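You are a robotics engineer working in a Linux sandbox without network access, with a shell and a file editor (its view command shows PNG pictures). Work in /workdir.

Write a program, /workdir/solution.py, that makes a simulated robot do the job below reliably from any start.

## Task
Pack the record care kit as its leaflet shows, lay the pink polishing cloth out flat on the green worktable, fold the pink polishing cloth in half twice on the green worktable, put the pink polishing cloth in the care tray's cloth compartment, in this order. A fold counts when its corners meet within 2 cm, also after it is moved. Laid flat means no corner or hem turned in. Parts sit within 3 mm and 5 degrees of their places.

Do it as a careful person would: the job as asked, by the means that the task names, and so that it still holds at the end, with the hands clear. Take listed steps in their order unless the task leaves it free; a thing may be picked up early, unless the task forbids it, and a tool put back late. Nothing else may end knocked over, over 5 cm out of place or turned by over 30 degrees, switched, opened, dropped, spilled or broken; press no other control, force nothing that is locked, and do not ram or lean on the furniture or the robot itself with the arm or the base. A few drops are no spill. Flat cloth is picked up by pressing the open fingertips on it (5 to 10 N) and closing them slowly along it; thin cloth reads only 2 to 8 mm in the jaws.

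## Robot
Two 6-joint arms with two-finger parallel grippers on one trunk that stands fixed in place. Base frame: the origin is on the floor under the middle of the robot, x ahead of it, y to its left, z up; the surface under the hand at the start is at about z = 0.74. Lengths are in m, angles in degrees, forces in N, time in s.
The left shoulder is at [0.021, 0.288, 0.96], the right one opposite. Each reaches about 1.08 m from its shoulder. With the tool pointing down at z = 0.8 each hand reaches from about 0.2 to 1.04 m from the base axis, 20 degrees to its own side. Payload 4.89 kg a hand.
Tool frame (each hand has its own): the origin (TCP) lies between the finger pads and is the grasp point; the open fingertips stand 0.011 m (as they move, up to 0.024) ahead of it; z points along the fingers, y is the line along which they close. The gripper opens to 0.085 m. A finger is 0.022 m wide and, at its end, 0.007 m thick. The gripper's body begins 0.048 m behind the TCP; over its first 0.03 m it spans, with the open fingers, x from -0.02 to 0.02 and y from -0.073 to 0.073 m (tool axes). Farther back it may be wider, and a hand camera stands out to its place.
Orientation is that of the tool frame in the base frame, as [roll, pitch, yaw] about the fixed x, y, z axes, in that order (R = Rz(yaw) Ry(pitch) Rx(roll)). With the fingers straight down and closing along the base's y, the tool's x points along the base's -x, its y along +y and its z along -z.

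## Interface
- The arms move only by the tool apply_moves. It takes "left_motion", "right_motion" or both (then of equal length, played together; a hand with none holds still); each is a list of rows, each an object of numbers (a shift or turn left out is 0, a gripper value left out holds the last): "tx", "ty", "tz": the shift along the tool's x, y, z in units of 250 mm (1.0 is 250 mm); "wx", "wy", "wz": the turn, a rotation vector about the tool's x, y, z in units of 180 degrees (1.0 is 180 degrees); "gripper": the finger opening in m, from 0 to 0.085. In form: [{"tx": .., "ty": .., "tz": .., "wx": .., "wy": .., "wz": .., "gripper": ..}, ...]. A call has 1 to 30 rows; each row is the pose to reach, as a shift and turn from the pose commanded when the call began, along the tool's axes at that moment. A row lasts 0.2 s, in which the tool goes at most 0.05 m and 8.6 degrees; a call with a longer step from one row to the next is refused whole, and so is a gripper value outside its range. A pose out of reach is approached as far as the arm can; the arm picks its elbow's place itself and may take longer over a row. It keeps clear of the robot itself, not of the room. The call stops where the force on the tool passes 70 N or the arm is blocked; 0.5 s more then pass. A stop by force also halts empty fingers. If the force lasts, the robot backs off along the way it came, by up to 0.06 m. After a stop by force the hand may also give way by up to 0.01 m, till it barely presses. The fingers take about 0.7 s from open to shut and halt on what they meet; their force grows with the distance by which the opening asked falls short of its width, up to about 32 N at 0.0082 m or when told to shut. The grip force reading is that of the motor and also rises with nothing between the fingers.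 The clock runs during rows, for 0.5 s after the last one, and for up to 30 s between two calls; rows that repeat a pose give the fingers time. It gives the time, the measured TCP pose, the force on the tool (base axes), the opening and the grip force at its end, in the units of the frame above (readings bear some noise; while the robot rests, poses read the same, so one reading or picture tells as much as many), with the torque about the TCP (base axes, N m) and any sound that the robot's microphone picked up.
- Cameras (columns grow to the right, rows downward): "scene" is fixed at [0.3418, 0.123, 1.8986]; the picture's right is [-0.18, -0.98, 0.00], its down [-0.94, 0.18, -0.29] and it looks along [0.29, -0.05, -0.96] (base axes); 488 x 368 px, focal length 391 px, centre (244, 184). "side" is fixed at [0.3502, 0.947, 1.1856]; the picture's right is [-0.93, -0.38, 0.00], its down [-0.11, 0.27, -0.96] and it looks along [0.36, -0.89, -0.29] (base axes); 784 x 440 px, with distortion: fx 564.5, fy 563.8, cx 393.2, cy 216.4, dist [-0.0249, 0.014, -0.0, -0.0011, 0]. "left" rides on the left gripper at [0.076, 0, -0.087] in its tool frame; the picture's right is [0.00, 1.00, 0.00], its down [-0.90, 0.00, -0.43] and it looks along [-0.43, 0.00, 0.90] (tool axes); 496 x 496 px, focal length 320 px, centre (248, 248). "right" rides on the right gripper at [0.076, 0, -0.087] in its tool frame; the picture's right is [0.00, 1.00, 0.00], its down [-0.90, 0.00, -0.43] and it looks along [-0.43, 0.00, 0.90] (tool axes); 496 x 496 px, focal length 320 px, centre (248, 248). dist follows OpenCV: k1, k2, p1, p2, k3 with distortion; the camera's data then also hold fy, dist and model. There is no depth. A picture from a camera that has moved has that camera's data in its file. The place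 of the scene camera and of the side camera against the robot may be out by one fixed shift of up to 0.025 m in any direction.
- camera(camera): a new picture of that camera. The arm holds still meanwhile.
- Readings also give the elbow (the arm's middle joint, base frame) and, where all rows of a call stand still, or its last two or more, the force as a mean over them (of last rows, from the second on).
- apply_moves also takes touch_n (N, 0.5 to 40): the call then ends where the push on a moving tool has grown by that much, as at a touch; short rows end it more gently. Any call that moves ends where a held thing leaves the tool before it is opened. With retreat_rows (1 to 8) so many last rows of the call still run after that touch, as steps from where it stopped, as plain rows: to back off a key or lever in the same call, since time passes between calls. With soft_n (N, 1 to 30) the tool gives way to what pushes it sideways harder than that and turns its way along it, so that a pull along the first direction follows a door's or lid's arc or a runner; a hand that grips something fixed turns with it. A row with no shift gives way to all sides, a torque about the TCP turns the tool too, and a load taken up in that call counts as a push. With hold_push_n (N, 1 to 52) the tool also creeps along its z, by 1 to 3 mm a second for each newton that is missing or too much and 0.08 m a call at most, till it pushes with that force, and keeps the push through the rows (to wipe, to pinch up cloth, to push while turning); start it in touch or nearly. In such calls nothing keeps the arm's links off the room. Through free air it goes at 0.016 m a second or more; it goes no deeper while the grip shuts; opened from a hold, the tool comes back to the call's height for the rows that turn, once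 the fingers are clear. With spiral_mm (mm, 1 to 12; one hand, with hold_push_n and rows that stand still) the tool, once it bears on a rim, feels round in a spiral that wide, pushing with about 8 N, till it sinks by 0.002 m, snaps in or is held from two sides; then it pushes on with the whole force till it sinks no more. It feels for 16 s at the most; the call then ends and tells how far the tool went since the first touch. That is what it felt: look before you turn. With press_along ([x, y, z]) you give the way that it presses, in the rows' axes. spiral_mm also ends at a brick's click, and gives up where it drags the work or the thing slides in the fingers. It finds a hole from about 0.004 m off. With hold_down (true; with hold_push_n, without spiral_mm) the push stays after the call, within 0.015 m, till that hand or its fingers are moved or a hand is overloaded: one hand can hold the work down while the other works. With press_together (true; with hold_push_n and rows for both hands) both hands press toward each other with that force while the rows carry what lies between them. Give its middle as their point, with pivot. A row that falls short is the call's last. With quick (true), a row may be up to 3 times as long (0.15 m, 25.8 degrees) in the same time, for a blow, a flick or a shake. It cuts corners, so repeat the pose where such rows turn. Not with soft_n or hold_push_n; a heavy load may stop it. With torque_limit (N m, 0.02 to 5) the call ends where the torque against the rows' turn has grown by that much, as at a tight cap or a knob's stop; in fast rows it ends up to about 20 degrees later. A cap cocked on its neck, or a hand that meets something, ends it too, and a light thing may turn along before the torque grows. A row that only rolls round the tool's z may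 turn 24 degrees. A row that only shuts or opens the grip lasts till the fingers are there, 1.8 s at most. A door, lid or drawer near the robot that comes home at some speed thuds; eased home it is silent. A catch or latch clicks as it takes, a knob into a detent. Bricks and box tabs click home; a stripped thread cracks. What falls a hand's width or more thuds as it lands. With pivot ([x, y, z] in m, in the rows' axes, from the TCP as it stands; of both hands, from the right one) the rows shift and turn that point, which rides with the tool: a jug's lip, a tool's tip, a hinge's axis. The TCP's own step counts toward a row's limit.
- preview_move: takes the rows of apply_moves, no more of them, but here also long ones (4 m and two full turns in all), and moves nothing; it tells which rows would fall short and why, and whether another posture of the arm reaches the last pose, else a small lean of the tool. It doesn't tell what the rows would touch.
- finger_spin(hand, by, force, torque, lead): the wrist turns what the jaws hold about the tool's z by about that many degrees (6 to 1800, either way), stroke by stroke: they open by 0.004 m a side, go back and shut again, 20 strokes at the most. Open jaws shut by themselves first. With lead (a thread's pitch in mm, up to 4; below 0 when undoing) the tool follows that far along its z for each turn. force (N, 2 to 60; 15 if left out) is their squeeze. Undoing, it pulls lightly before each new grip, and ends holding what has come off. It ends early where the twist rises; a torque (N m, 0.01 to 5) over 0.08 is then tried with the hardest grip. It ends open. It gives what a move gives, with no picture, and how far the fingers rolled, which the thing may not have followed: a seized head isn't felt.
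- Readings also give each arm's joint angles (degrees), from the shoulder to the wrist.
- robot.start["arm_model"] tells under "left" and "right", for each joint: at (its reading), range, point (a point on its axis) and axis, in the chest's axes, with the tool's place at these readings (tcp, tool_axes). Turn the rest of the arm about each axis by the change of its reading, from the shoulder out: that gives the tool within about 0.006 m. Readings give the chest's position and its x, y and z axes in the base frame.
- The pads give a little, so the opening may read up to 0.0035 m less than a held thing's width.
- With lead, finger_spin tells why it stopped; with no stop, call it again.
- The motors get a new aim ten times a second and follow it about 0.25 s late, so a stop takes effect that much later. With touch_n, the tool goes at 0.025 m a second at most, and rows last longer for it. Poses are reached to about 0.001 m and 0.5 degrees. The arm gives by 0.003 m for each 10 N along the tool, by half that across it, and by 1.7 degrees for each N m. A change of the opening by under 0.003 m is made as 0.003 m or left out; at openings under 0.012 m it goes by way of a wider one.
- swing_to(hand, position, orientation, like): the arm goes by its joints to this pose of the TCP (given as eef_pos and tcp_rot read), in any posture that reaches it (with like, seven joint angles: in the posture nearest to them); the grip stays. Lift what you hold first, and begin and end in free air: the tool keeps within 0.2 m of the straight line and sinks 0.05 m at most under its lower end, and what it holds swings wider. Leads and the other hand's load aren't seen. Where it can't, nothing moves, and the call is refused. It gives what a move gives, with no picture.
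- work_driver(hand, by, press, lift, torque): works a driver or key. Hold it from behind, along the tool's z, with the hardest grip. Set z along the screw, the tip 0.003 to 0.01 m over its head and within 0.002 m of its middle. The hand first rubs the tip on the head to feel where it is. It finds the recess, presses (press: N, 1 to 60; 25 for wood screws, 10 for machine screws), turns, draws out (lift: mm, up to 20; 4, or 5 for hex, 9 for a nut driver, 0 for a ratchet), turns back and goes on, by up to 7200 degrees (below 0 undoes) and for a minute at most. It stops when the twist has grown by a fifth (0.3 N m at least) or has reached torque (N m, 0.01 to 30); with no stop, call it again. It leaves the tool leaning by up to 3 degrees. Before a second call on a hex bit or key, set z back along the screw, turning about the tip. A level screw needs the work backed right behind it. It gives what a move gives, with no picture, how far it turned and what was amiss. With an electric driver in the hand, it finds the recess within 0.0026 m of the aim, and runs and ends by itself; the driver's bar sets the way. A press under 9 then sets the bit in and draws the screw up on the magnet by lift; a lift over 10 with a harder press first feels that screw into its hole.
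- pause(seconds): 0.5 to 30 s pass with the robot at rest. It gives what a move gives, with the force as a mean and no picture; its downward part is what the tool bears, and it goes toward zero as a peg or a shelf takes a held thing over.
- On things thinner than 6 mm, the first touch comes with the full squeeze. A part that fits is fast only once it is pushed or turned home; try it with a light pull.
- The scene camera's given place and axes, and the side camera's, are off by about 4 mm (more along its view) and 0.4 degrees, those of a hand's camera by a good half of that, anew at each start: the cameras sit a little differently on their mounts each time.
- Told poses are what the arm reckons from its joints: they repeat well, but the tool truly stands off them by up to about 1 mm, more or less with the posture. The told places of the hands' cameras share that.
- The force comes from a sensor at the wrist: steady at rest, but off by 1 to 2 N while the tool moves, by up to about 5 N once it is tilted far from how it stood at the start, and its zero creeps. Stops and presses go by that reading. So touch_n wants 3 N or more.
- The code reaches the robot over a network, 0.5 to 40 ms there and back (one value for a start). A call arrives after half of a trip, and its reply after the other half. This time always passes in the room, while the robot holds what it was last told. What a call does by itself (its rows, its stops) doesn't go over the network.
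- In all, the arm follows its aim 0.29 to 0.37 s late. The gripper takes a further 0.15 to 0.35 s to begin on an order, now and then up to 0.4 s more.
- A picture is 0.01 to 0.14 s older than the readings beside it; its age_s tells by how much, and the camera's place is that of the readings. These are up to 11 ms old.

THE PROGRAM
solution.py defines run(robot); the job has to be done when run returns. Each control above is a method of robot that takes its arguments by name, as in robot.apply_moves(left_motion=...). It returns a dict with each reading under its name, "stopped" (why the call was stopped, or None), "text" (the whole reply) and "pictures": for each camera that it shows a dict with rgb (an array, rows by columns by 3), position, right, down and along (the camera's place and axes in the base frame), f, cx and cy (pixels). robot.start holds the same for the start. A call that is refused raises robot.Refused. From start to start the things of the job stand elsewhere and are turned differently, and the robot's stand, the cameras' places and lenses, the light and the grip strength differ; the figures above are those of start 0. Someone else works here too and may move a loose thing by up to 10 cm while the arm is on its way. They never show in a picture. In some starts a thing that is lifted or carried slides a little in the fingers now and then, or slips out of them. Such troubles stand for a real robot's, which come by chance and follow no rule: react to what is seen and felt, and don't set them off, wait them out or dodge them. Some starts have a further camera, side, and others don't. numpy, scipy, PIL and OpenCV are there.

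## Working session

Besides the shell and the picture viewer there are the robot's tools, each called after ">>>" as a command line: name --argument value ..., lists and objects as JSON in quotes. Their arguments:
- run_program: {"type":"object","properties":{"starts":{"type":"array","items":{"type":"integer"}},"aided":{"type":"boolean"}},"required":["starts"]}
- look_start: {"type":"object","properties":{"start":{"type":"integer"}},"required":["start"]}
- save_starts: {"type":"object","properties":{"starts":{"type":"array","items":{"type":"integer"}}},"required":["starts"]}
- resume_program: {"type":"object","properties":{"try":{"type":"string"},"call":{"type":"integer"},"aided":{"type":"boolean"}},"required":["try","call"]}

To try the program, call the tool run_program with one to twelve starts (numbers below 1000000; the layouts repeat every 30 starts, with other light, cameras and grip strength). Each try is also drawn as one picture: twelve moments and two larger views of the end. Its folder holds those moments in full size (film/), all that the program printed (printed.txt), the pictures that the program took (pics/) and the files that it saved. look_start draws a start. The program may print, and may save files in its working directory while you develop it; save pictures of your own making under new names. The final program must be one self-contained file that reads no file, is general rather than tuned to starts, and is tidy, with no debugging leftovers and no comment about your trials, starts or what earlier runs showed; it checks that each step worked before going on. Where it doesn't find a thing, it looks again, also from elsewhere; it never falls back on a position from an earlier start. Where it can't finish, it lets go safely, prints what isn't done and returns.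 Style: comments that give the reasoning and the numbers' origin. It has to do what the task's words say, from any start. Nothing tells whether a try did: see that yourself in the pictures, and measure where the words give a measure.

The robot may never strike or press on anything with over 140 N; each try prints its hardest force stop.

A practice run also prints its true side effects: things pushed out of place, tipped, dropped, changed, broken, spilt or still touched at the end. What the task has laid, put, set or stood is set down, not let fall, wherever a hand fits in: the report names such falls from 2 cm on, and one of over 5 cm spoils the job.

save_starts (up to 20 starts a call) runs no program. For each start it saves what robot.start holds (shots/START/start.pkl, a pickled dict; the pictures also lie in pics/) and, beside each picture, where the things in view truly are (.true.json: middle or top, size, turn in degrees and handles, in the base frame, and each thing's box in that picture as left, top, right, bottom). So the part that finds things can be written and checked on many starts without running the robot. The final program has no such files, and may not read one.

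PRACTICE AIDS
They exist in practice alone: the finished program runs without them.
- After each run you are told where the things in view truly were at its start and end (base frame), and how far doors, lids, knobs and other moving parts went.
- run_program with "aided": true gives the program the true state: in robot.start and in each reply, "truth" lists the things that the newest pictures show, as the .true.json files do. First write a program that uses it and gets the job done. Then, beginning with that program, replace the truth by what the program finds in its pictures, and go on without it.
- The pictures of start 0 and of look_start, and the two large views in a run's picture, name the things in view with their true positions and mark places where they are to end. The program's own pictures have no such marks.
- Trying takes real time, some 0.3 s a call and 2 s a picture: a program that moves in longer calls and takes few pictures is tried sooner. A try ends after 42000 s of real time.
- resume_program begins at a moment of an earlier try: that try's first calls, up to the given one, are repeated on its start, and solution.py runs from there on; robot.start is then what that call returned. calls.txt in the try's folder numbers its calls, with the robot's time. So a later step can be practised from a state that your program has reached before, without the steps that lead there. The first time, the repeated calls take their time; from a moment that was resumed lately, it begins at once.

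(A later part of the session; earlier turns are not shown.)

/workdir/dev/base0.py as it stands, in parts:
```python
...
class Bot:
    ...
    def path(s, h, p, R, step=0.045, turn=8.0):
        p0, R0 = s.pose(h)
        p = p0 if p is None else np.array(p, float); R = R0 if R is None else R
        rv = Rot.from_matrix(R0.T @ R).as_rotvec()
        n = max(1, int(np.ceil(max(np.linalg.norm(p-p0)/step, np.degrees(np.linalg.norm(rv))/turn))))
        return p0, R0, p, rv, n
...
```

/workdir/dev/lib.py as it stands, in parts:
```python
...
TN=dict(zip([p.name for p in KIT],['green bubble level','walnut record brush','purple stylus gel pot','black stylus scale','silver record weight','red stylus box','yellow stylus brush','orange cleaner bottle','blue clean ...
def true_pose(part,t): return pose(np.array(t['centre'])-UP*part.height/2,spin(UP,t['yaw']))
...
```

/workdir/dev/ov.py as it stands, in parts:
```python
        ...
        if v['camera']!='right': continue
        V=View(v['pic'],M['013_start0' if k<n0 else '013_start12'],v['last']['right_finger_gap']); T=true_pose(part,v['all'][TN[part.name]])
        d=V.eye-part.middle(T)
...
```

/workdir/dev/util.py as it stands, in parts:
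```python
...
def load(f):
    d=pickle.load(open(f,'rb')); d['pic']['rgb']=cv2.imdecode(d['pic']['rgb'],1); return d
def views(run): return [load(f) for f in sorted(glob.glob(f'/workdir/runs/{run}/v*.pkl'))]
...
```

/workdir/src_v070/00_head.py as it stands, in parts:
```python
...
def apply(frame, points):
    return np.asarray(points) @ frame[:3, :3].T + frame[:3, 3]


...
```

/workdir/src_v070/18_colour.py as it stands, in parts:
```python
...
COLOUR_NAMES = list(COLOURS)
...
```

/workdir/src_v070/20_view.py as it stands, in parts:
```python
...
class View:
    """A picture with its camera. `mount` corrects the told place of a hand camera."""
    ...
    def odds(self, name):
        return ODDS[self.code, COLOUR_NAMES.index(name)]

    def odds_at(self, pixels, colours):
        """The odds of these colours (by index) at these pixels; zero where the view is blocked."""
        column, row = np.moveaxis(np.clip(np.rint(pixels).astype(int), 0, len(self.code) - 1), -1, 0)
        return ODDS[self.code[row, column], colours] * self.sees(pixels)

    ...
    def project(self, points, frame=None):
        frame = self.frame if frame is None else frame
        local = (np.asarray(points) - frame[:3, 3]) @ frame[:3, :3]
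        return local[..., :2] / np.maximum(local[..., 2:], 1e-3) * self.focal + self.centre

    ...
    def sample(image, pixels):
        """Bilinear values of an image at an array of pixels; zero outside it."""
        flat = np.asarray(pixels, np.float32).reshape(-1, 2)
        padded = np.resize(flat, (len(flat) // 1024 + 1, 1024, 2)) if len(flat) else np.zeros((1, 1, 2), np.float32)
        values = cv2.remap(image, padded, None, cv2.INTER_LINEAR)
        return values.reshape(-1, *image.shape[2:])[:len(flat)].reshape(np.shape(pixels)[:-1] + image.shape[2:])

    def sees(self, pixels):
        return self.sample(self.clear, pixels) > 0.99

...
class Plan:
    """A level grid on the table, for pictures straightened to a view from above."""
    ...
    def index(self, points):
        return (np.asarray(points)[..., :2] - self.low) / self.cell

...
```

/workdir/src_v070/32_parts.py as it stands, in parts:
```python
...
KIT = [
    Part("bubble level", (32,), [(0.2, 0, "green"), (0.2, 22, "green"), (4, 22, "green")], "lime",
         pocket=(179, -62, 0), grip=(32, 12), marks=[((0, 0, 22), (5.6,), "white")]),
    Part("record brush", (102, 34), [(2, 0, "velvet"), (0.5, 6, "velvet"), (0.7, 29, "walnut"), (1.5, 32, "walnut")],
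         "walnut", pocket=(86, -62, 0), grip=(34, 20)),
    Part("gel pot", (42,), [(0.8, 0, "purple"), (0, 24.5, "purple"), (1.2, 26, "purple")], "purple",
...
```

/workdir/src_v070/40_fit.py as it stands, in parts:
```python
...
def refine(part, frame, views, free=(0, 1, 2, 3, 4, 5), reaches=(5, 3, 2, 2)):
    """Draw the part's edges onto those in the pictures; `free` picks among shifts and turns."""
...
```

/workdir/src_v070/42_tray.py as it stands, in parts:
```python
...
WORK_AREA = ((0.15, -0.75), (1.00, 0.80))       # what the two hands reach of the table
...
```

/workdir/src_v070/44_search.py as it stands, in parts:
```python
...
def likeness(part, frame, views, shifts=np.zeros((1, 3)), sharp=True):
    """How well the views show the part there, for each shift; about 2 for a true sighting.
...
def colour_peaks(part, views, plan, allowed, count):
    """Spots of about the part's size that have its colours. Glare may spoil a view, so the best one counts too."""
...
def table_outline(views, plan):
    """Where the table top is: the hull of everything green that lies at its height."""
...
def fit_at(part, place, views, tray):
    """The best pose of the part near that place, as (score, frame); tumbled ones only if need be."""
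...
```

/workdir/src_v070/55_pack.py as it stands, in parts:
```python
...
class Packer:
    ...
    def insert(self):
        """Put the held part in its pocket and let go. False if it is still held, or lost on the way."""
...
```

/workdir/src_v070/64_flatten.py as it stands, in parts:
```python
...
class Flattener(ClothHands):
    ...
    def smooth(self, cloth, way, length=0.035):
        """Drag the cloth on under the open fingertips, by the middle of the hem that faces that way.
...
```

```bash
cd /workdir; cat src/30_shape.py src/32_parts.py src/40_fit.py src/42_tray.py; cat dev/lib.py | head -60
```

```text
class Part:
    """One part of the kit: its shape, its pocket and where the fingers take it.

    The part's frame has its origin in the middle of its foot and z up. All figures come in mm.
    size:   (diameter,) or (length, width)
    rings:  (inset from that outline, height, colour of the band that leads to this ring) from the
            foot upward; `top` is the colour inside the last ring
    pocket: its place along and across the tray, and its turn
    grip:   (width at the grip, height of the fingertips over the foot)
    marks:  further outlines on the top, as ((x, y, z), size, colour)
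    """

    def __init__(self, name, size, rings, top, pocket, grip, marks=()):
        self.name, self.round = name, len(size) == 1
        self.size = np.array(size) / 1000
        self.inset, self.level = np.array([ring[:2] for ring in rings], float).T / 1000
        self.colours = [ring[2] for ring in rings] + [top]
        self.height = self.level[-1]
        self.radius = np.linalg.norm(self.size) / 2
        self.pocket = pose([pocket[0] / 1000, pocket[1] / 1000, POCKET_FLOOR], spin(UP, pocket[2]))
        self.grip_width, self.grip_height = np.array(grip) / 1000
        self.marks = [(np.array(place) / 1000, np.array(mark) / 1000, colour) for place, mark, colour in marks]
        self.build_edges()
        self.build_skin()

    def band_normals(self, band, outward):
        """Normals of the band that leads to that ring; the foot and the top count as bands too."""
        if band in (0, len(self.level)):
            return np.tile(UP if band else -UP, (len(outward), 1))
        rise, run = self.level[band] - self.level[band - 1], self.inset[band] - self.inset[band - 1]
        return unit(np.column_stack([outward * rise, np.full(len(outward), run)]))

    def band_points(self, band, ring_points):
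        """Points in rows across that band; ring_points gives one row for an inset."""
        ends = np.column_stack([self.inset, self.level])[band - 1:band + 1]
        count = int(np.ceil(dist(*ends) / 0.004))
        rows = ends[0] + (np.arange(count)[:, None] + 0.5) / count * (ends[1] - ends[0])
        return [np.insert(ring_points(inset), 2, z, axis=1) for inset, z in rows]

    def build_edges(self):
        """Points on all edges: place, direction, the normals of the two faces, and whether it is a crease."""
        edges = []
        for ring, (inset, z) in enumerate(zip(self.inset, self.level)):
            points, outward = outline(self.size - 2 * inset, 0.003)
            edges.append((np.insert(points, 2, z, axis=1), np.cross(UP, np.insert(outward, 2, 0, axis=1)),
                          self.band_normals(ring, outward), self.band_normals(ring + 1, outward), True))
        for place, size, _ in self.marks:
            points, outward = outline(size, 0.003)
            up = np.tile(UP, (len(points), 1))
            edges.append((np.insert(points, 2, 0, axis=1) + place,
                          np.cross(UP, np.insert(outward, 2, 0, axis=1)), up, up, True))
        # Upright edges: a box has four; a round part has many, of which only the outline shows.
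        sides = 32 if self.round else 4
        faces = toward(np.arange(sides) * 360 / sides).T
        corners = toward((np.arange(sides) + 0.5) * 360 / sides).T
        corners = corners if self.round else np.sign(corners)
        for band in range(1, len(self.level)):
            if self.level[band] - self.level[band - 1] > 0.003:
                first, second = self.band_normals(band, faces), self.band_normals(band, np.roll(faces, -1, 0))
                for row in self.band_points(band, lambda inset: corners * (self.size / 2 - inset)):
                    edges.append((row, unit(np.cross(first, second)), first, second, not self.round))
        self.edge, self.edge_way, self.edge_face, self.edge_other = (
            np.vstack([edge[k] for edge in edges]) for k in range(4))
        self.crease = np.concatenate([np.full(len(edge[0]), edge[4]) for edge in edges])

    def build_skin(self):
        """Points all over the surface, with their normals and colours."""
        patches = []
        around, outward = outline(self.size, 0.005)
        for band in range(1, len(self.level)):
            if dist(*np.column_stack([self.inset, self.level])[band - 1:band + 1]) > 0.0025:
                for row in self.band_points(band, lambda inset: around * (1 - 2 * inset / self.size)):
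                    patches.append((row, self.band_normals(band, outward), [self.colours[band]] * len(row)))
        grid = np.array(list(itertools.product(np.arange(-12, 13) * 0.004, repeat=2)))
        for band, ring in ((0, 0), (len(self.level), -1)):
            points = grid[outside(self.size - 2 * self.inset[ring], grid) < -0.001]
            colours = np.array([self.colours[band]] * len(points), object)
            for place, size, colour in self.marks if band else ():
                colours[outside(size, points - place[:2]) < 0] = colour
            patches.append((np.insert(points, 2, self.level[ring], axis=1), self.band_normals(band, points), colours))
        self.skin, self.skin_normal = (np.vstack([patch[k] for patch in patches]) for k in range(2))
        self.skin_colour = np.array([COLOUR_NAMES.index(name) for patch in patches for name in patch[2]])
        self.main_colour = np.bincount(self.skin_colour).argmax()

    def distance(self, points):
        """Distance of points (in the part's frame) from the part; each band counts with its wider end."""
        across = outside(self.size, points)[..., None] + np.minimum(self.inset[1:], self.inset[:-1])
        above = np.maximum(points[..., 2:] - self.level[1:], self.level[:-1] - points[..., 2:])
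        return block_distance(across, above).min(-1)

    def unhidden(self, points, eye):
        """Which surface points the part itself leaves in sight, found by stepping along their rays."""
        steps = points[:, None] + unit(eye - points)[:, None] * np.geomspace(0.002, 0.05, 9)[:, None]
        depth = outside(self.size, steps) + np.interp(steps[..., 2], self.level, self.inset)
        return ~((depth < -0.0004) & (steps[..., 2] > 0.0003) & (steps[..., 2] < self.height - 0.0003)).any(1)

    def edges_from(self, eye):
        """Points and directions of the edges that show from there (all in the part's frame)."""
        front, other = (((eye - self.edge) * face).sum(1) > 0 for face in (self.edge_face, self.edge_other))
        shown = np.flatnonzero((front != other) | (front & self.crease))
        shown = shown[self.unhidden(self.edge[shown], eye)]
        return self.edge[shown], self.edge_way[shown]

    def skin_from(self, eye):
        """Surface points that show from there, their colours, and how squarely each faces the eye."""
        facing = (unit(eye - self.skin) * self.skin_normal).sum(1)
        shown = np.flatnonzero(facing > 0.2)
        shown = shown[self.unhidden(self.skin[shown], eye)]
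        return self.skin[shown], self.skin_colour[shown], facing[shown]

    def seated(self):
        """The part without the foot that its pocket hides."""
        other = copy.copy(self)
        for names in (("edge", "edge_way", "edge_face", "edge_other", "crease"), ("skin", "skin_normal", "skin_colour")):
            shown = getattr(self, names[0])[:, 2] > POCKET_DEPTH + 0.001
            for name in names:
                setattr(other, name, getattr(self, name)[shown])
        return other

    def middle(self, frame):
        return apply(frame, UP * self.height / 2)


# In the order of the leaflet (its steps 2, 3 and 4). Shapes and pockets are measured in close-ups.
KIT = [
    Part("bubble level", (32,), [(0.2, 0, "green"), (0.2, 22, "green"), (4, 22, "green")], "lime",
         pocket=(179, -62, 0), grip=(32, 12), marks=[((0, 0, 22), (5.6,), "white")]),
    Part("record brush", (102, 34), [(2, 0, "velvet"), (0.5, 6, "velvet"), (0.7, 29, "walnut"), (1.5, 32, "walnut")],
         "walnut", pocket=(86, -62, 0), grip=(34, 20)),
    Part("gel pot", (42,), [(0.8, 0, "purple"), (0, 24.5, "purple"), (1.2, 26, "purple")], "purple",
         pocket=(-6, -60, 0), grip=(42, 19)),
    Part("stylus scale", (66, 36), [(0.4, 0, "black"), (0, 21, "black")], "black",
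         pocket=(159, 0, 0), grip=(36, 12),
         marks=[((19, 0, 22), (20,), "white"), ((-12, 0, 22), (32, 22), "display")]),
    Part("record weight", (56,), [(0.4, 0, "silver"), (0, 14, "silver"), (2, 16, "silver"), (12, 17, "silver"),
                                  (12, 35, "silver"), (15, 38, "silver")], "silver",
         pocket=(64, -2, 0), grip=(32, 20)),
    Part("stylus box", (40, 26), [(0.2, 0, "red"), (0.2, 25.5, "red")], "red",
         pocket=(-8, -2, 90), grip=(26, 13),
         marks=[((0, -3.8, 25.5), (39, 2), "label"), ((0, 5.3, 25.5), (28, 10), "label")]),
    Part("stylus brush", (18,), [(0, 0, "yellow"), (0, 39, "yellow"), (3, 40.5, "yellow"), (3, 49, "black")], "black",
         pocket=(174, 58, 0), grip=(18, 20)),
    Part("orange bottle", (24,), [(0.3, 0, "orange"), (0, 11, "orange"), (0, 33, "label"), (0, 37.5, "orange"),
                                  (5, 44, "orange"), (5, 54.5, "white")], "white",
         pocket=(116, 58, 0), grip=(24, 18)),
    Part("blue bottle", (36,), [(0.3, 0, "blue"), (0, 19, "blue"), (0, 56.5, "label"), (0, 64.5, "blue"),
                                (7.5, 75.5, "blue"), (7.5, 94.5, "white")], "white",
         pocket=(54, 58, 0), grip=(36, 42)),
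    Part("spindle adapter", (38,), [(0.2, 0, "brass"), (0, 22.5, "brass"), (12, 32, "brass")], "brass",
         pocket=(-6, 58, 0), grip=(38, 12)),
]


def step_size(steps):
    return np.linalg.norm(steps, axis=-1) / np.sqrt(3)


def match_edges(part, frame, view, reach):
    """The part's edge points in that view, each with the step found for it, its normal and a weight."""
    points, ways = part.edges_from(apply(inverse(frame), view.eye))
    pixels, normals = view.normals(apply(frame, points), ways @ frame[:3, :3].T)
    found, weight = view.find_edges(pixels, normals, reach, step_size)
    return points, found, normals, weight


def refine(part, frame, views, free=(0, 1, 2, 3, 4, 5), reaches=(5, 3, 2, 2)):
    """Draw the part's edges onto those in the pictures; `free` picks among shifts and turns."""
    lift = pose(UP * part.height / 2)
    basis = np.eye(6)[list(free)]
    for reach in reaches:
        matches = [match_edges(part, frame, view, reach) for view in views]

        def moved(change):
            return nudged(frame @ lift, change @ basis) @ inverse(lift)

        def residuals(change):
            trial = moved(change)
            return np.concatenate([((view.project(apply(trial, points)) - found) * normals).sum(1)
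                                   for view, (points, found, normals, _) in zip(views, matches)])

        weights = np.concatenate([match[3] for match in matches])
        frame = moved(robust_step(residuals, len(basis), weights, reach / 3, basis @ [2e5, 2e5, 2e5, 100, 100, 100]))
    return frame


# ------------------------------------------------------------------------------------------------
# Finding the tray
# ------------------------------------------------------------------------------------------------

# The tray's two dark bays as (middle along it, size).
FOAM_BAY = (0.084, np.array([0.238, 0.178]))
CLOTH_BAY = (-0.122, np.array([0.166, 0.178]))
WORK_AREA = ((0.15, -0.75), (1.00, 0.80))       # what the two hands reach of the table


def tray_borders(eye, filled):
    """Points on the borders between light wood and dark foam that show from there, each with the way to the wood."""
    points, ways = [], []
    for x, size in (FOAM_BAY, CLOTH_BAY):
        ring, outward = outline(size, 0.006)
        points.append(np.insert(ring + [x, 0], 2, TRAY_TOP, axis=1))
        ways.append(np.insert(outward, 2, 0, axis=1))
    for part in (part for part in KIT if part not in filled):
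        size, local_eye = part.size + POCKET_PLAY, apply(inverse(part.pocket), eye)
        ring, outward = (np.insert(values, 2, 0, axis=1) for values in outline(size, 0.005))
        # A pocket's wooden floor is bounded by its rim on the near side and by its wall's foot on the far side.
        near = ((local_eye - ring) * outward).sum(1) > 0
        ring[:, 2], other = np.where(near, POCKET_DEPTH, 0), np.where(near, 0, POCKET_DEPTH)
        through = ring + (local_eye - ring) * ((other - ring[:, 2]) / (local_eye[2] - ring[:, 2]))[:, None]
        shown = outside(size, through) < 1e-4
        points.append(apply(part.pocket, ring[shown]))
        ways.append(-outward[shown] @ part.pocket[:3, :3].T)
    return np.vstack(points), np.vstack(ways)


def match_tray(frame, view, reach, filled):
    """Like match_edges, for the tray's borders; it also tells which of them are in sight."""
    points, ways = tray_borders(apply(inverse(frame), view.eye), filled)
    pixels, normals = view.normals(apply(frame, points), np.cross(UP, ways) @ frame[:3, :3].T)
    normals *= np.sign(((view.project(apply(frame, points + 0.001 * ways)) - pixels) * normals).sum(1))[:, None]
    found, weight = view.find_edges(pixels, normals, reach, lambda steps: steps @ [0.8, 0.0, -0.5])
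    return points, found, normals, weight, view.sees(pixels)


def refine_tray(frame, views, filled=(), reaches=(7, 4, 3, 2, 2), mount=None):
    """Fit the tray's place to the views, and with `mount` the camera's seat on the hand as well.

    Returns the tray's frame, the mount, and the share of the borders in view that were met.
    """
    for reach in reaches:
        matches = [match_tray(frame, view, reach, filled) for view in views]

        def moved(change):
            return (nudged(frame, np.array([change[0], change[1], 0, 0, 0, change[2]])),
                    None if mount is None else nudged(mount, change[3:]))

        def residuals(change):
            trial, seat = moved(change)
            return np.concatenate([
                ((view.project(apply(trial, points), None if seat is None else view.told @ seat) - found) * normals).sum(1)
                for view, (points, found, normals, _, _) in zip(views, matches)])

        size = 3 if mount is None else 9
        weights = np.concatenate([match[3] for match in matches])
        change = robust_step(residuals, size, weights, reach / 4, np.array([1e4, 1e4, 1e2, *[1e4] * 3, *[1e3] * 3])[:size])
        met = weights @ (abs(residuals(change)) < 1.0) / max(sum(match[4].sum() for match in matches), 25.0)
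        frame, mount = moved(change)
        for view in views if mount is not None else ():
            view.frame = view.told @ mount
    return frame, mount, met


def search_tray(views, filled=(), near=None):
    """Slide and turn a drawing of the tray (light wood, dark foam) over the straightened views."""
    plan = Plan(*WORK_AREA, 0.003)
    total, cover = np.zeros((2, *plan.shape), np.float32)
    for view in views:
        image, seen = plan.straighten(view, view.odds("wood") + 0.3 * view.odds("board") - view.odds("foam"), 0.764)
        total, cover = total + image * seen, cover + seen
    image = total / np.maximum(cover, 1)
    stencil = Plan((-0.246, -0.246), (0.247, 0.247), plan.cell)
    drawing = np.where(outside(TRAY_SIZE, stencil.points) < 0, 1.5, 0.0)
    for x, size in (FOAM_BAY, CLOTH_BAY):
        drawing[outside(size, stencil.points - [x, 0]) < 0] = -1
    for part in KIT:
        within = outside(part.size, (stencil.points - part.pocket[:2, 3]) @ part.pocket[:2, :2]) < 0
        drawing[within] = 0 if part in filled else 1.5
    middle = tuple(stencil.index([0, 0]))
    padded = np.pad(image, int(middle[0]))
    best = []
    for yaw in np.arange(0, 360, 4.0) if near is None else bearing(near[:2, 0]) + np.arange(-48, 49, 4.0):
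        turned = cv2.warpAffine(drawing.astype(np.float32), cv2.getRotationMatrix2D(middle, yaw, 1), stencil.shape)
        scores = cv2.matchTemplate(padded, turned, cv2.TM_CCORR)
        cell = np.unravel_index(scores.argmax(), scores.shape)
        best.append((scores.max(), yaw, plan.place(cell)))
    _, yaw, place = max(best, key=lambda entry: entry[0])
    return pose([*place, 0], spin(UP, yaw))


import sys,glob; sys.path.insert(0,'/workdir/dev')
from util import *
for f in sorted(glob.glob('/workdir/src/*.py')): exec(compile(open(f).read(),f,'exec'))
np.set_printoptions(precision=3,suppress=True,linewidth=200)
TN=dict(zip([p.name for p in KIT],['green bubble level','walnut record brush','purple stylus gel pot','black stylus scale','silver record weight','red stylus box','yellow stylus brush','orange cleaner bottle','blue cleaner bottle','brass spindle adapter']))
def true_pose(part,t): return pose(np.array(t['centre'])-UP*part.height/2,spin(UP,t['yaw']))
def overlay(V,part,T,size=240,pad=1.25,draw=True):
    c=V.project(part.middle(T)); r=pad*np.hypot(part.radius,part.height/2)*V.focal/max((part.middle(T)-V.eye)@V.frame[:3,2],.05); s=size/2/r
    im=cv2.warpAffine(V.rgb,np.array([[s,0,size/2-s*c[0]],[0,s,size/2-s*c[1]]]),(size,size),flags=cv2.INTER_CUBIC).clip(0,255).astype('u1')
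    if draw:
        for p in (V.project(apply(T,part.edges_from(apply(inverse(T),V.eye))[0]))-c)*s+size/2: cv2.circle(im,(int(round(p[0]*4)),int(round(p[1]*4))),3,(0,255,255),-1,cv2.LINE_AA,2)
    return im
def run_views(run):
    try: mount=pickle.load(open(f'/workdir/runs/{run}/mount.pkl','rb'))
    except Exception: mount={h:np.eye(4) for h in HANDS}
    out=[]
    for n,d in enumerate(views(run)):
        if d['camera'] not in HANDS: out.append(None); continue
        V=View(d['pic'],mount[d['camera']],d['last'][d['camera']+'_finger_gap']); V.d=d; V.tag=d['tag']; V.n=n+1; out.append(V)
    return out
def true_tray(V):
    t=V.d['all']['record care tray']; return pose([*t['centre'][:2],0],spin(UP,t['yaw']))
def recal(run):
    vs=run_views(run); T,m,met=refine_tray(true_tray(vs[0]),vs[:6],mount=np.eye(4),reaches=(7,5,4,3,2,2))
    for V in vs:
        if V is not None and V.d['camera']=='right': V.frame=V.told@m
    return [V for V in vs if V is not None],T,m
def state(V):
    "true tray, packed parts and the frames of the loose ones"
    T=true_tray(V); packed=[]; loose={}
    for p in KIT:
        q=V.d['all'].get(TN[p.name])
        if q and dist(p.middle(T@p.pocket),q['centre'])<0.004: packed.append(p)
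        elif q: loose[p]=true_pose(p,q)
    return T,packed,loose
def masked(V,frames):
    o=copy.copy(V); o.clear=V.clear.copy()
    for p,f in frames.items(): o.hide(apply(f,p.edge))
    return o
```

```bash
cd /workdir; cut -c1-170 runs/056_start181/log.txt | grep -v '^ \[' | head -20; grep pic runs/056_start181/log.txt | head -50 | cut -c1-60 | tr '\n' ';'; echo; echo; cut -c1-200 runs/061_start110/log.txt | tail -60; cat dev/util.py; cat dev/raw.py
```

```text
GIVEUP the record weight was not found
CLOTH end 762,466,20 750,364,1 830,269,1 659,335,1 open 0.32 top 56 d 104 124 183 168 x 209 96
 [3] pic v001 right ; [5] pic v002 right ; [7] pic v003 right ; [9] pic v004 right ; [11] pic v005 right ; [13] pic v006 right ; [15] pic v007 right ; [17] pic v008 right ; [19] pic v009 right ; [21] pic v010 right ; [23] pic v011 right ; [25] pic v012 right ; [27] pic v013 right ; [29] pic v014 right ; [31] pic v015 right ; [33] pic v016 right ; [35] pic v017 right ; [37] pic v018 right ; [39] pic v019 right ; [41] pic v020 right ; [43] pic v021 right ; [45] pic v022 right ; [47] pic v023 right ; [49] pic v024 right ; [51] pic v025 right ; [53] pic v026 right ; [55] pic v027 right ; [57] pic v028 right ; [59] pic v029 right ; [61] pic v030 right ; [63] pic v031 right ; [65] pic v032 right ; [67] pic v033 right ; [69] pic v034 right ; [71] pic v035 right ; [73] pic v036 right ; [75] pic v037 right ; [77] pic v038 right ; [79] pic v039 right ; [81] pic v040 right ; [83] pic v041 right ; [84] pic v042 scene ;

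 [65] preview right hand would fall short: row 1, 2, 3 (row 1: joint 3 at its end (1 is at the shoulder); short by 0.042 m and 32.0 degrees; no clear posture reaches the last pose from here; it does w
 [66] preview right hand would fall short: row 2 (row 2: joint 3 at its end (1 is at the shoulder); short by 0.087 m and 0.0 degrees; another posture of the arm reaches the last pose)
 [67] preview right hand would fall short: row 1, 2, 3 (row 1: joint 3 at its end (1 is at the shoulder); short by 0.034 m and 21.0 degrees; no clear posture reaches the last pose from here; it does w
 [68] preview right hand would fall short: row 1, 2, 3 (row 1: joint 3 at its end (1 is at the shoulder); short by 0.053 m and 34.0 degrees; no clear posture reaches the last pose from here; it does w
 [69] preview right hand would fall short: row 1, 2, 3 (row 1: joint 3 at its end (1 is at the shoulder); short by 0.046 m and 24.0 degrees; no clear posture reaches the last pose from here; it does w
 [70] preview right hand would fall short: row 1, 2, 3 (row 1: joint 3 at its end (1 is at the shoulder); short by 0.038 m and 29.0 degrees; no clear posture reaches the last pose from here; it does w
 [71] preview right hand would fall short: row 1, 2 (row 1: joint 3 at its end (1 is at the shoulder); short by 0.022 m and 14.0 degrees; another posture of the arm reaches the last pose)
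 [72] preview right hand would fall short: row 1, 2, 3 (row 1: joint 3 at its end (1 is at the shoulder); short by 0.036 m and 26.0 degrees; no clear posture reaches the last pose from here; it does w
 [73] preview right hand would fall short: row 1, 2, 3 (row 1: joint 3 at its end (1 is at the shoulder); short by 0.042 m and 32.0 degrees; no clear posture reaches the last pose from here; it does w
 [74] preview right hand would fall short: row 2 (row 2: joint 3 at its end (1 is at the shoulder); short by 0.087 m and 0.0 degrees; another posture of the arm reaches the last pose)
 [75] preview right hand would fall short: row 1, 2, 3 (row 1: joint 3 at its end (1 is at the shoulder); short by 0.034 m and 21.0 degrees; no clear posture reaches the last pose from here; it does w
 [76] preview right hand would fall short: row 3, 4, 5 (row 3: joint 3 at its end (1 is at the shoulder); short by 0.002 m and 7.0 degrees; another posture of the arm reaches the last pose)
 [77] preview right hand would fall short: row 1, 2, 3 (row 1: joint 3 at its end (1 is at the shoulder); short by 0.036 m and 29.0 degrees; no clear posture reaches the last pose from here; it does w
 [78] preview right hand would fall short: row 1, 2, 3 (row 1: joint 3 at its end (1 is at the shoulder); short by 0.04 m and 29.0 degrees; no clear posture reaches the last pose from here; it does wi
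 [79] preview right hand would fall short: row 1, 2, 3 (row 1: joint 3 at its end (1 is at the shoulder); short by 0.027 m and 17.0 degrees; no clear posture reaches the last pose from here; it does w
 [80] preview right hand would fall short: row 1, 2 (row 1: joint 3 at its end (1 is at the shoulder); short by 0.024 m and 14.0 degrees; another posture of the arm reaches the last pose)
 [81] preview right hand would fall short: row 1, 2, 3 (row 1: joint 3 at its end (1 is at the shoulder); short by 0.053 m and 34.0 degrees; no clear posture reaches the last pose from here; it does w
 [82] preview right hand would fall short: row 5 (row 5: joint 3 at its end (1 is at the shoulder); short by 0.087 m and 0.0 degrees; another posture of the arm reaches the last pose)
 [83] preview right hand would fall short: row 3, 4, 5, 6 (row 3: joint 3 at its end (1 is at the shoulder); short by 0.01 m and 33.0 degrees; no clear posture reaches the last pose from here; it does
 [84] preview right hand would fall short: row 1, 2, 3 (row 1: joint 3 at its end (1 is at the shoulder); short by 0.046 m and 24.0 degrees; no clear posture reaches the last pose from here; it does w
 [85] preview right hand would fall short: row 1, 2, 3 (row 1: joint 3 at its end (1 is at the shoulder); short by 0.038 m and 28.0 degrees; no clear posture reaches the last pose from here; it does w
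 [86] preview right hand would fall short: row 1, 2, 3 (row 1: joint 3 at its end (1 is at the shoulder); short by 0.039 m and 26.0 degrees; no clear posture reaches the last pose from here; it does w
 [87] preview right hand would fall short: row 1, 2, 3 (row 1: joint 3 at its end (1 is at the shoulder); short by 0.041 m and 32.0 degrees; no clear posture reaches the last pose from here; it does w
 [88] preview right hand would fall short: row 1, 2, 3 (row 1: joint 3 at its end (1 is at the shoulder); short by 0.041 m and 31.0 degrees; no clear posture reaches the last pose from here; it does w
 [89] preview right hand would fall short: row 1, 2, 3 (row 1: joint 3 at its end (1 is at the shoulder); short by 0.038 m and 29.0 degrees; no clear posture reaches the last pose from here; it does w
 [90] preview right hand would fall short: row 1, 2 (row 1: joint 3 at its end (1 is at the shoulder); short by 0.011 m and 7.0 degrees; another posture of the arm reaches the last pose)
 [91] preview right hand would fall short: row 2 (row 2: joint 3 at its end (1 is at the shoulder); short by 0.038 m and 0.0 degrees; another posture of the arm reaches the last pose)
 [92] preview right hand would fall short: row 1, 2, 3 (row 1: joint 3 at its end (1 is at the shoulder); short by 0.033 m and 21.0 degrees; no clear posture reaches the last pose from here; it does w
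 [93] preview right hand would fall short: row 1, 2, 3 (row 1: joint 3 at its end (1 is at the shoulder); short by 0.034 m and 20.0 degrees; no clear posture reaches the last pose from here; it does w
 [94] preview right hand would fall short: row 1, 2 (row 1: joint 3 at its end (1 is at the shoulder); short by 0.022 m and 14.0 degrees; another posture of the arm reaches the last pose)
 [95] preview right hand would fall short: row 2, 3, 4, 5, 6 (row 2: joint 3 at its end (1 is at the shoulder); short by 0.005 m and 14.0 degrees; no clear posture reaches the last pose from here; it 
 [96] preview right hand would fall short: row 1, 2, 3 (row 1: joint 3 at its end (1 is at the shoulder); short by 0.036 m and 26.0 degrees; no clear posture reaches the last pose from here; it does w
 [97] preview right hand would fall short: row 1, 2, 3 (row 1: joint 3 at its end (1 is at the shoulder); short by 0.042 m and 32.0 degrees; no clear posture reaches the last pose from here; it does w
 [98] preview right hand would fall short: row 1, 2, 3 (row 1: joint 3 at its end (1 is at the shoulder); short by 0.051 m and 34.0 degrees; no clear posture reaches the last pose from here; it does w
 [99] preview right hand would fall short: row 1, 2, 3 (row 1: joint 3 at its end (1 is at the shoulder); short by 0.052 m and 33.0 degrees; no clear posture reaches the last pose from here; it does w
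 [100] preview right hand would fall short: row 2 (row 2: joint 3 at its end (1 is at the shoulder); short by 0.087 m and 0.0 degrees; another posture of the arm reaches the last pose)
 [101] preview right hand would fall short: row 1, 2, 3 (row 1: joint 3 at its end (1 is at the shoulder); short by 0.034 m and 21.0 degrees; no clear posture reaches the last pose from here; it does 
 [102] preview right hand would fall short: row 1, 2, 3 (row 1: joint 3 at its end (1 is at the shoulder); short by 0.045 m and 25.0 degrees; no clear posture reaches the last pose from here; it does 
 [103] preview right hand would fall short: row 1, 2, 3 (row 1: joint 3 at its end (1 is at the shoulder); short by 0.047 m and 24.0 degrees; no clear posture reaches the last pose from here; it does 
 [104] preview right hand would fall short: row 3, 4, 5 (row 3: joint 3 at its end (1 is at the shoulder); short by 0.002 m and 7.0 degrees; another posture of the arm reaches the last pose)
 [105] preview right hand would fall short: row 1, 2, 3 (row 1: joint 3 at its end (1 is at the shoulder); short by 0.036 m and 29.0 degrees; no clear posture reaches the last pose from here; it does 
 [106] preview right hand would fall short: row 1, 2, 3 (row 1: joint 3 at its end (1 is at the shoulder); short by 0.04 m and 29.0 degrees; no clear posture reaches the last pose from here; it does w
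 [107] preview right hand would fall short: row 1, 2, 3 (row 1: joint 3 at its end (1 is at the shoulder); short by 0.027 m and 17.0 degrees; no clear posture reaches the last pose from here; it does 
 [108] preview right hand would fall short: row 1, 2 (row 1: joint 3 at its end (1 is at the shoulder); short by 0.024 m and 14.0 degrees; another posture of the arm reaches the last pose)
 [109] preview right hand would fall short: row 1, 2, 3 (row 1: joint 3 at its end (1 is at the shoulder); short by 0.053 m and 34.0 degrees; no clear posture reaches the last pose from here; it does 
 [110] preview right hand would fall short: row 5 (row 5: joint 3 at its end (1 is at the shoulder); short by 0.087 m and 0.0 degrees; another posture of the arm reaches the last pose)
 [111] preview right hand would fall short: row 3, 4, 5, 6 (row 3: joint 3 at its end (1 is at the shoulder); short by 0.01 m and 33.0 degrees; no clear posture reaches the last pose from here; it doe
 [112] preview right hand would fall short: row 1, 2, 3 (row 1: joint 3 at its end (1 is at the shoulder); short by 0.046 m and 24.0 degrees; no clear posture reaches the last pose from here; it does 
 [113] preview right hand would fall short: row 1, 2, 3 (row 1: joint 3 at its end (1 is at the shoulder); short by 0.038 m and 28.0 degrees; no clear posture reaches the last pose from here; it does 
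 [114] preview right hand would fall short: row 1, 2, 3 (row 1: joint 3 at its end (1 is at the shoulder); short by 0.039 m and 26.0 degrees; no clear posture reaches the last pose from here; it does 
 [115] preview right hand would fall short: row 1, 2, 3 (row 1: joint 3 at its end (1 is at the shoulder); short by 0.041 m and 32.0 degrees; no clear posture reaches the last pose from here; it does 
 [116] preview right hand would fall short: row 1, 2, 3 (row 1: joint 3 at its end (1 is at the shoulder); short by 0.041 m and 31.0 degrees; no clear posture reaches the last pose from here; it does 
 [117] preview right hand would fall short: row 1, 2 (row 1: joint 3 at its end (1 is at the shoulder); short by 0.011 m and 7.0 degrees; another posture of the arm reaches the last pose)
 [118] preview right hand would fall short: row 2 (row 2: joint 3 at its end (1 is at the shoulder); short by 0.038 m and 0.0 degrees; another posture of the arm reaches the last pose)
 [119] preview right hand would fall short: row 1, 2, 3 (row 1: joint 3 at its end (1 is at the shoulder); short by 0.033 m and 21.0 degrees; no clear posture reaches the last pose from here; it does 
 [120] preview right hand would fall short: row 1, 2, 3 (row 1: joint 3 at its end (1 is at the shoulder); short by 0.034 m and 20.0 degrees; no clear posture reaches the last pose from here; it does 
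 [121] preview right hand would fall short: row 3, 4, 5 (row 3: joint 3 at its end (1 is at the shoulder); short by 0.001 m and 4.0 degrees; another posture of the arm reaches the last pose)
GIVEUP there is no room to take the blue bottle
 [122] pic v019 scene 
CLOTH end 810,499,2 799,394,1 840,309,1 671,383,1 open 0.31 top 64 d 106 94 184 181 x 192 128
import pickle,glob,sys,numpy as np,cv2
def load(f):
    d=pickle.load(open(f,'rb')); d['pic']['rgb']=cv2.imdecode(d['pic']['rgb'],1); return d
def views(run): return [load(f) for f in sorted(glob.glob(f'/workdir/runs/{run}/v*.pkl'))]
def sheet(ims,cols,path='/tmp/m.png',scale=1.0,labels=None):
    h=max(i.shape[0] for i in ims); w=max(i.shape[1] for i in ims); rows=-(-len(ims)//cols)
    out=np.zeros((rows*h,cols*w,3),'u1')
    for k,i in enumerate(ims):
        i=np.ascontiguousarray(i if i.ndim==3 else np.dstack([i]*3)).astype('u1').copy()
        if labels: cv2.putText(i,str(labels[k]),(3,13),0,.45,(255,255,0),1)
        out[k//cols*h:k//cols*h+i.shape[0],k%cols*w:k%cols*w+i.shape[1]]=i
    if scale!=1: out=cv2.resize(out,None,fx=scale,fy=scale,interpolation=cv2.INTER_AREA if scale<1 else cv2.INTER_CUBIC)
    cv2.imwrite(path,out[...,::-1])
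"""raw.py cols RUN:n,n ... : raw pictures (CROP=x0,y0,x1,y1 SC=scale)"""
import sys,os; from util import *
ims=[];lab=[]; c=[int(x) for x in os.environ.get('CROP','0,0,784,496').split(',')]
for a in sys.argv[2:]:
    run,ns=a.split(':')
    for n in ns.split(','):
        im=load(f'/workdir/runs/{run.replace("_","_start") if "start" not in run else run}/v{int(n):03d}.pkl')['pic']['rgb'][c[1]:c[3],c[0]:c[2]]
        s=float(os.environ.get('SC',1)); ims.append(cv2.resize(im,None,fx=s,fy=s,interpolation=cv2.INTER_CUBIC if s>1 else cv2.INTER_AREA)); lab.append(f'{run} v{n}')
sheet(ims,int(sys.argv[1]),labels=lab)
```

```bash
cd /workdir; cut -c1-210 runs/061_start110/log.txt | head -66 | grep -v preview | tail -42; cd dev; SC=0.55 python raw.py 5 061_110:7,8,9,10,11,12,13,14,17,18
```

```text
 [17] apply 6 {'quick': True} real 2/33 t 22.8  ('r', [0.488, -0.0112, 0.8134], [179.9, -0.1, 174.3], [0.7, 0.1, -0.1], 0.0483)
 [18] pic v008 right 
 [19] apply 1  real 1/36 t 24.2  ('r', [0.4893, -0.0133, 0.8135], [179.8, -0.1, 174.3], [0.1, 0.0, 0.0], 0.0483)
 [20] apply 3 {'touch_n': 5} real 1/37 t 25.8  ('r', [0.4892, -0.0133, 0.7917], [179.9, -0.1, 174.3], [0.3, -0.1, 0.2], 0.0483)
 [21] apply 1  real 3/40 t 27.8  ('r', [0.4892, -0.0134, 0.7918], [179.9, -0.1, 174.3], [1.1, 0.3, 0.3], 0.0315)
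 [22] apply 14  real 4/44 t 31.3  ('r', [0.7219, -0.273, 0.8574], [-179.9, 0.1, 179.4], [0.1, 0.3, -4.9], 0.0315)
 [23] pic v009 right 
 [24] apply 4  real 2/47 t 33.0  ('r', [0.7227, -0.2732, 0.8127], [-179.9, 0.1, 179.4], [0.1, -0.2, -4.7], 0.0315)
 [25] apply 6 {'touch_n': 4} real 2/49 t 34.9  ('r', [0.7221, -0.2734, 0.7979], [-180.0, 0.1, 179.4], [0.3, -0.4, -2.2], 0.0315)
 [26] apply 1  real 2/51 t 36.7  ('r', [0.7221, -0.2734, 0.7979], [-180.0, 0.1, 179.4], [0.0, -0.1, 0.6], 0.0381)
 [27] apply 5  real 1/52 t 38.4  ('r', [0.7218, -0.273, 0.8897], [-180.0, 0.1, 179.4], [0.0, -0.7, -0.9], 0.0381)
 [28] pic v010 right 
 [29] apply 6 {'quick': True} real 2/55 t 41.4  ('r', [0.6659, 0.0788, 0.9289], [179.9, -12.1, 179.8], [-0.8, 0.0, 0.2], 0.0381)
 [30] pic v011 right 
 [32] apply 5 {'quick': True} real 2/60 t 44.0  ('r', [0.6003, 0.1263, 0.8686], [179.9, 0.0, -177.2], [0.1, -0.5, -0.1], 0.0522)
 [33] pic v012 right 
 [34] apply 1  real 2/63 t 46.2  ('r', [0.5996, 0.1276, 0.8596], [179.9, -0.1, -177.2], [-0.1, -0.2, -0.3], 0.0522)
 [35] apply 6 {'touch_n': 5} real 2/66 t 49.1  ('r', [0.5998, 0.1264, 0.8051], [179.9, -0.1, -177.2], [-0.1, -0.1, -0.2], 0.0522)
 [36] apply 1  real 2/67 t 50.6  ('r', [0.5998, 0.1265, 0.8051], [-179.7, -0.1, -177.5], [-0.2, -0.1, 0.0], 0.0347)
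 [37] apply 16  real 2/70 t 52.8 stopped in row 8 (right hand): the held thing left the tool; the commanded pose is now the measured one ('r', [0.6763, -0.0399, 0.8587], [180.0, 0.1, -172.6], [-0.2, 0.0, -0.2],
 [38] apply 1  real 1/71 t 54.1  ('r', [0.6768, -0.0404, 0.8587], [-179.9, 0.1, -172.6], [0.4, 0.0, -0.2], 0.0423)
 [39] apply 4  real 1/72 t 55.6  ('r', [0.6765, -0.0406, 0.9193], [-179.9, 0.1, -172.6], [0.4, -0.2, -0.5], 0.0423)
 [40] apply 3 {'quick': True} real 1/73 t 57.0  ('r', [0.6882, -0.0091, 1.0592], [180.0, -12.1, 179.9], [-0.1, -0.4, -0.4], 0.0423)
 [41] pic v013 right 
 [42] apply 4 {'quick': True} real 1/75 t 58.6  ('r', [0.6883, -0.1804, 1.0587], [179.9, -12.1, 179.9], [-0.4, -0.2, -0.5], 0.0423)
 [43] pic v014 right 
 [44] apply 4 {'quick': True} real 1/77 t 60.2  ('r', [0.689, -0.3496, 1.0587], [179.9, -12.0, 179.9], [-0.3, 0.6, -0.3], 0.0423)
 [45] pic v015 right 
 [46] apply 7 {'quick': True} real 4/85 t 65.8  ('r', [0.7888, 0.0148, 0.9388], [179.9, -11.6, -180.0], [-0.8, -0.2, 0.1], 0.0423)
 [47] pic v016 right 
 [49] apply 14 {'quick': True} real 3/89 t 70.3  ('r', [0.6558, 0.0418, 0.8144], [179.9, -20.0, -10.5], [1.4, -0.3, 0.2], 0.0423)
 [50] pic v017 right 
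 [51] apply 1  real 1/91 t 71.6  ('r', [0.6604, 0.041, 0.8064], [-179.9, -19.0, -10.7], [1.1, -0.5, 0.2], 0.0423)
 [52] apply 5 {'touch_n': 5} real 2/94 t 73.9  ('r', [0.6732, 0.0396, 0.7683], [180.0, -19.0, -10.6], [0.1, 1.4, 2.2], 0.0423)
 [53] apply 1  real 2/95 t 75.2  ('r', [0.6733, 0.0391, 0.7679], [179.9, -19.1, -10.7], [0.9, -0.1, 0.6], 0.0343)
 [55] apply 7  real 3/99 t 77.4  ('r', [0.6082, 0.1299, 0.8204], [179.9, -20.0, -10.6], [1.8, -0.9, -1.6], 0.0343)
 [56] apply 2  real 2/101 t 78.5  ('r', [0.6093, 0.1299, 0.7837], [-180.0, -20.5, -10.7], [1.5, -0.7, -0.8], 0.0343)
 [57] apply 10 {'touch_n': 3.5} real 3/103 t 80.7 stopped in row 8 (right hand): the force on the tool changed by as much as was asked; the commanded pose now lies on the row's line, as far along as the tool go
 [58] apply 1  real 1/105 t 82.0  ('r', [0.6086, 0.1296, 0.7682], [-180.0, -20.4, -10.7], [1.3, -0.2, 0.6], 0.0514)
 [59] apply 5  real 1/106 t 83.7  ('r', [0.5954, 0.1318, 0.8903], [-180.0, -20.4, -10.7], [1.4, -0.4, -0.5], 0.0514)
 [60] apply 11 {'quick': True} real 2/109 t 86.6  ('r', [0.6582, 0.1654, 0.9289], [179.7, -12.3, 179.8], [-0.9, 0.0, -0.1], 0.0514)
 [61] pic v018 right 
```

View /tmp/m.png

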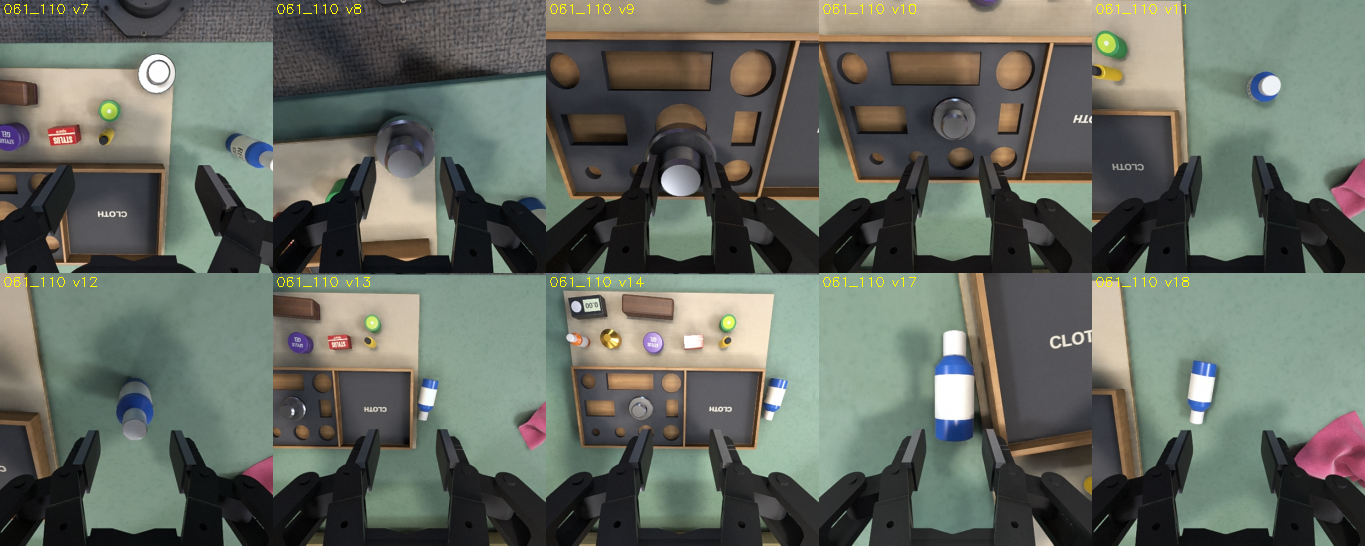

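```bash
cd /workdir/dev; SC=0.55 python raw.py 5 056_181:1,2,3,4,5,6,8,9,12,13; cat > /tmp/w.py <<'EOF'
import sys; sys.path.insert(0,'/workdir/dev')
from lib import *
mount,tray=pickle.load(open('/workdir/runs/056_start181/mount.pkl','rb'))
D=views('056_start181'); part=KIT[4]
t=D[0]['all'][TN[part.name]]; print(t['centre'],t.get('tilt')); T=true_pose(part,t)
V=[View(d['pic'],mount['right'],d['last']['right_finger_gap']) for d in D[:20]]
for i,v in enumerate(V):
    f=refine(part,T,[v],(0,1),(4,3,2)); px=v.project(apply(T,part.skin))
    print(i+1,'seen %.2f'%v.sees(px).mean(),'like %.2f'%likeness(part,f,[v])[0], 'rgb',v.sample(v.smooth,px).mean(0).round(), 'odds %.2f'%v.odds_at(px,COLOUR_NAMES.index('silver')).mean(), 'table', np.median(v.smooth[v.odds('table')>.5],0), 'board',np.median(v.smooth[v.odds('board')>.5],0) )
plan=Plan(*WORK_AREA,0.003); allowed=table_outline(V[:3],plan)
print(colour_peaks(part,V[:3],plan,allowed,6)); print(fit_at(part,np.array(t['centre'][:2]),V[:3],tray))
EOF
python /tmp/w.py
```

```text
[0.446, -0.027, 0.768] 0
1 seen 0.07 like 0.06 rgb [6. 7. 7.] odds 0.01 table [136.265 155.834 150.849] board [116.683 113.931  98.455]
2 seen 1.00 like 1.00 rgb [121. 150. 173.] odds 0.14 table [149.914 172.424 166.933] board [118.476 115.983 100.159]
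3 seen 1.00 like 1.18 rgb [177. 222. 229.] odds 0.02 table [144.918 166.996 162.55 ] board [113.807 110.442  90.175]
4 seen 1.00 like 0.82 rgb [ 92. 118. 135.] odds 0.09 table [123.997 150.232 151.296] board [117.887 115.209  97.759]
5 seen 1.00 like 1.20 rgb [172. 218. 226.] odds 0.02 table [139.999 162.12  157.961] board [112.417 107.802  89.536]
6 seen 1.00 like 1.21 rgb [144. 177. 198.] odds 0.12 table [136.962 161.257 156.568] board [108.001 103.965  87.911]
7 seen 0.97 like 0.84 rgb [123. 159. 189.] odds 0.05 table [146.355 168.734 162.992] board [123.085 120.911 104.054]
8 seen 0.00 like 0.00 rgb [0. 0. 0.] odds 0.00 table [144.299 164.681 158.825] board [133.584 129.602 108.953]
9 seen 1.00 like 0.94 rgb [100. 126. 155.] odds 0.12 table [141.468 162.101 157.452] board [111.998 109.948  90.62 ]
10 seen 1.00 like 1.17 rgb [165. 206. 213.] odds 0.03 table [143.788 165.82  161.491] board [109.084 105.441  88.607]
11 seen 1.00 like 1.16 rgb [164. 205. 213.] odds 0.03 table [142.925 165.548 159.857] board [113.779 109.633  89.578]
12 seen 1.00 like 1.04 rgb [131. 161. 179.] odds 0.13 table [116.997 141.531 140.705] board [112.934 110.835  92.799]
13 seen 1.00 like 1.18 rgb [161. 205. 213.] odds 0.03 table [144.484 165.667 161.221] board [111.28  107.536  88.926]
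14 seen 1.00 like 1.12 rgb [127. 155. 170.] odds 0.13 table [136.449 156.957 152.118] board [112.699 109.379  90.995]
15 seen 0.81 like 0.80 rgb [ 84. 106. 127.] odds 0.10 table [149.566 171.317 165.492] board [128.604 126.198 112.995]
16 seen 0.00 like 0.00 rgb [0. 0. 0.] odds 0.00 table [149.775 168.196 160.948] board [136.727 134.468 113.267]
17 seen 0.00 like 0.00 rgb [0. 0. 0.] odds 0.00 table [102.316 112.832  92.485] board [121.019 118.565  99.153]
18 seen 0.00 like 0.00 rgb [ 85. 108. 121.] odds 0.00 table [141.323 161.251 154.97 ] board [105.44  101.73   81.941]
19 seen 0.00 like -0.00 rgb [1. 1. 1.] odds 0.00 table [138.418 157.178 150.991] board [128.978 125.732 105.095]
20 seen 1.00 like 1.08 rgb [108. 133. 150.] odds 0.14 table [145.483 166.662 160.956] board [125.417 122.517 105.815]
[array([ 0.579, -0.057])]
(np.float64(1.0646442105433582), array([[ 0.999,  0.033, -0.   ,  0.446],
       [-0.033,  0.999, -0.   , -0.026],
       [ 0.   ,  0.   ,  1.   ,  0.749],
       [ 0.   ,  0.   ,  0.   ,  1.   ]]))
```

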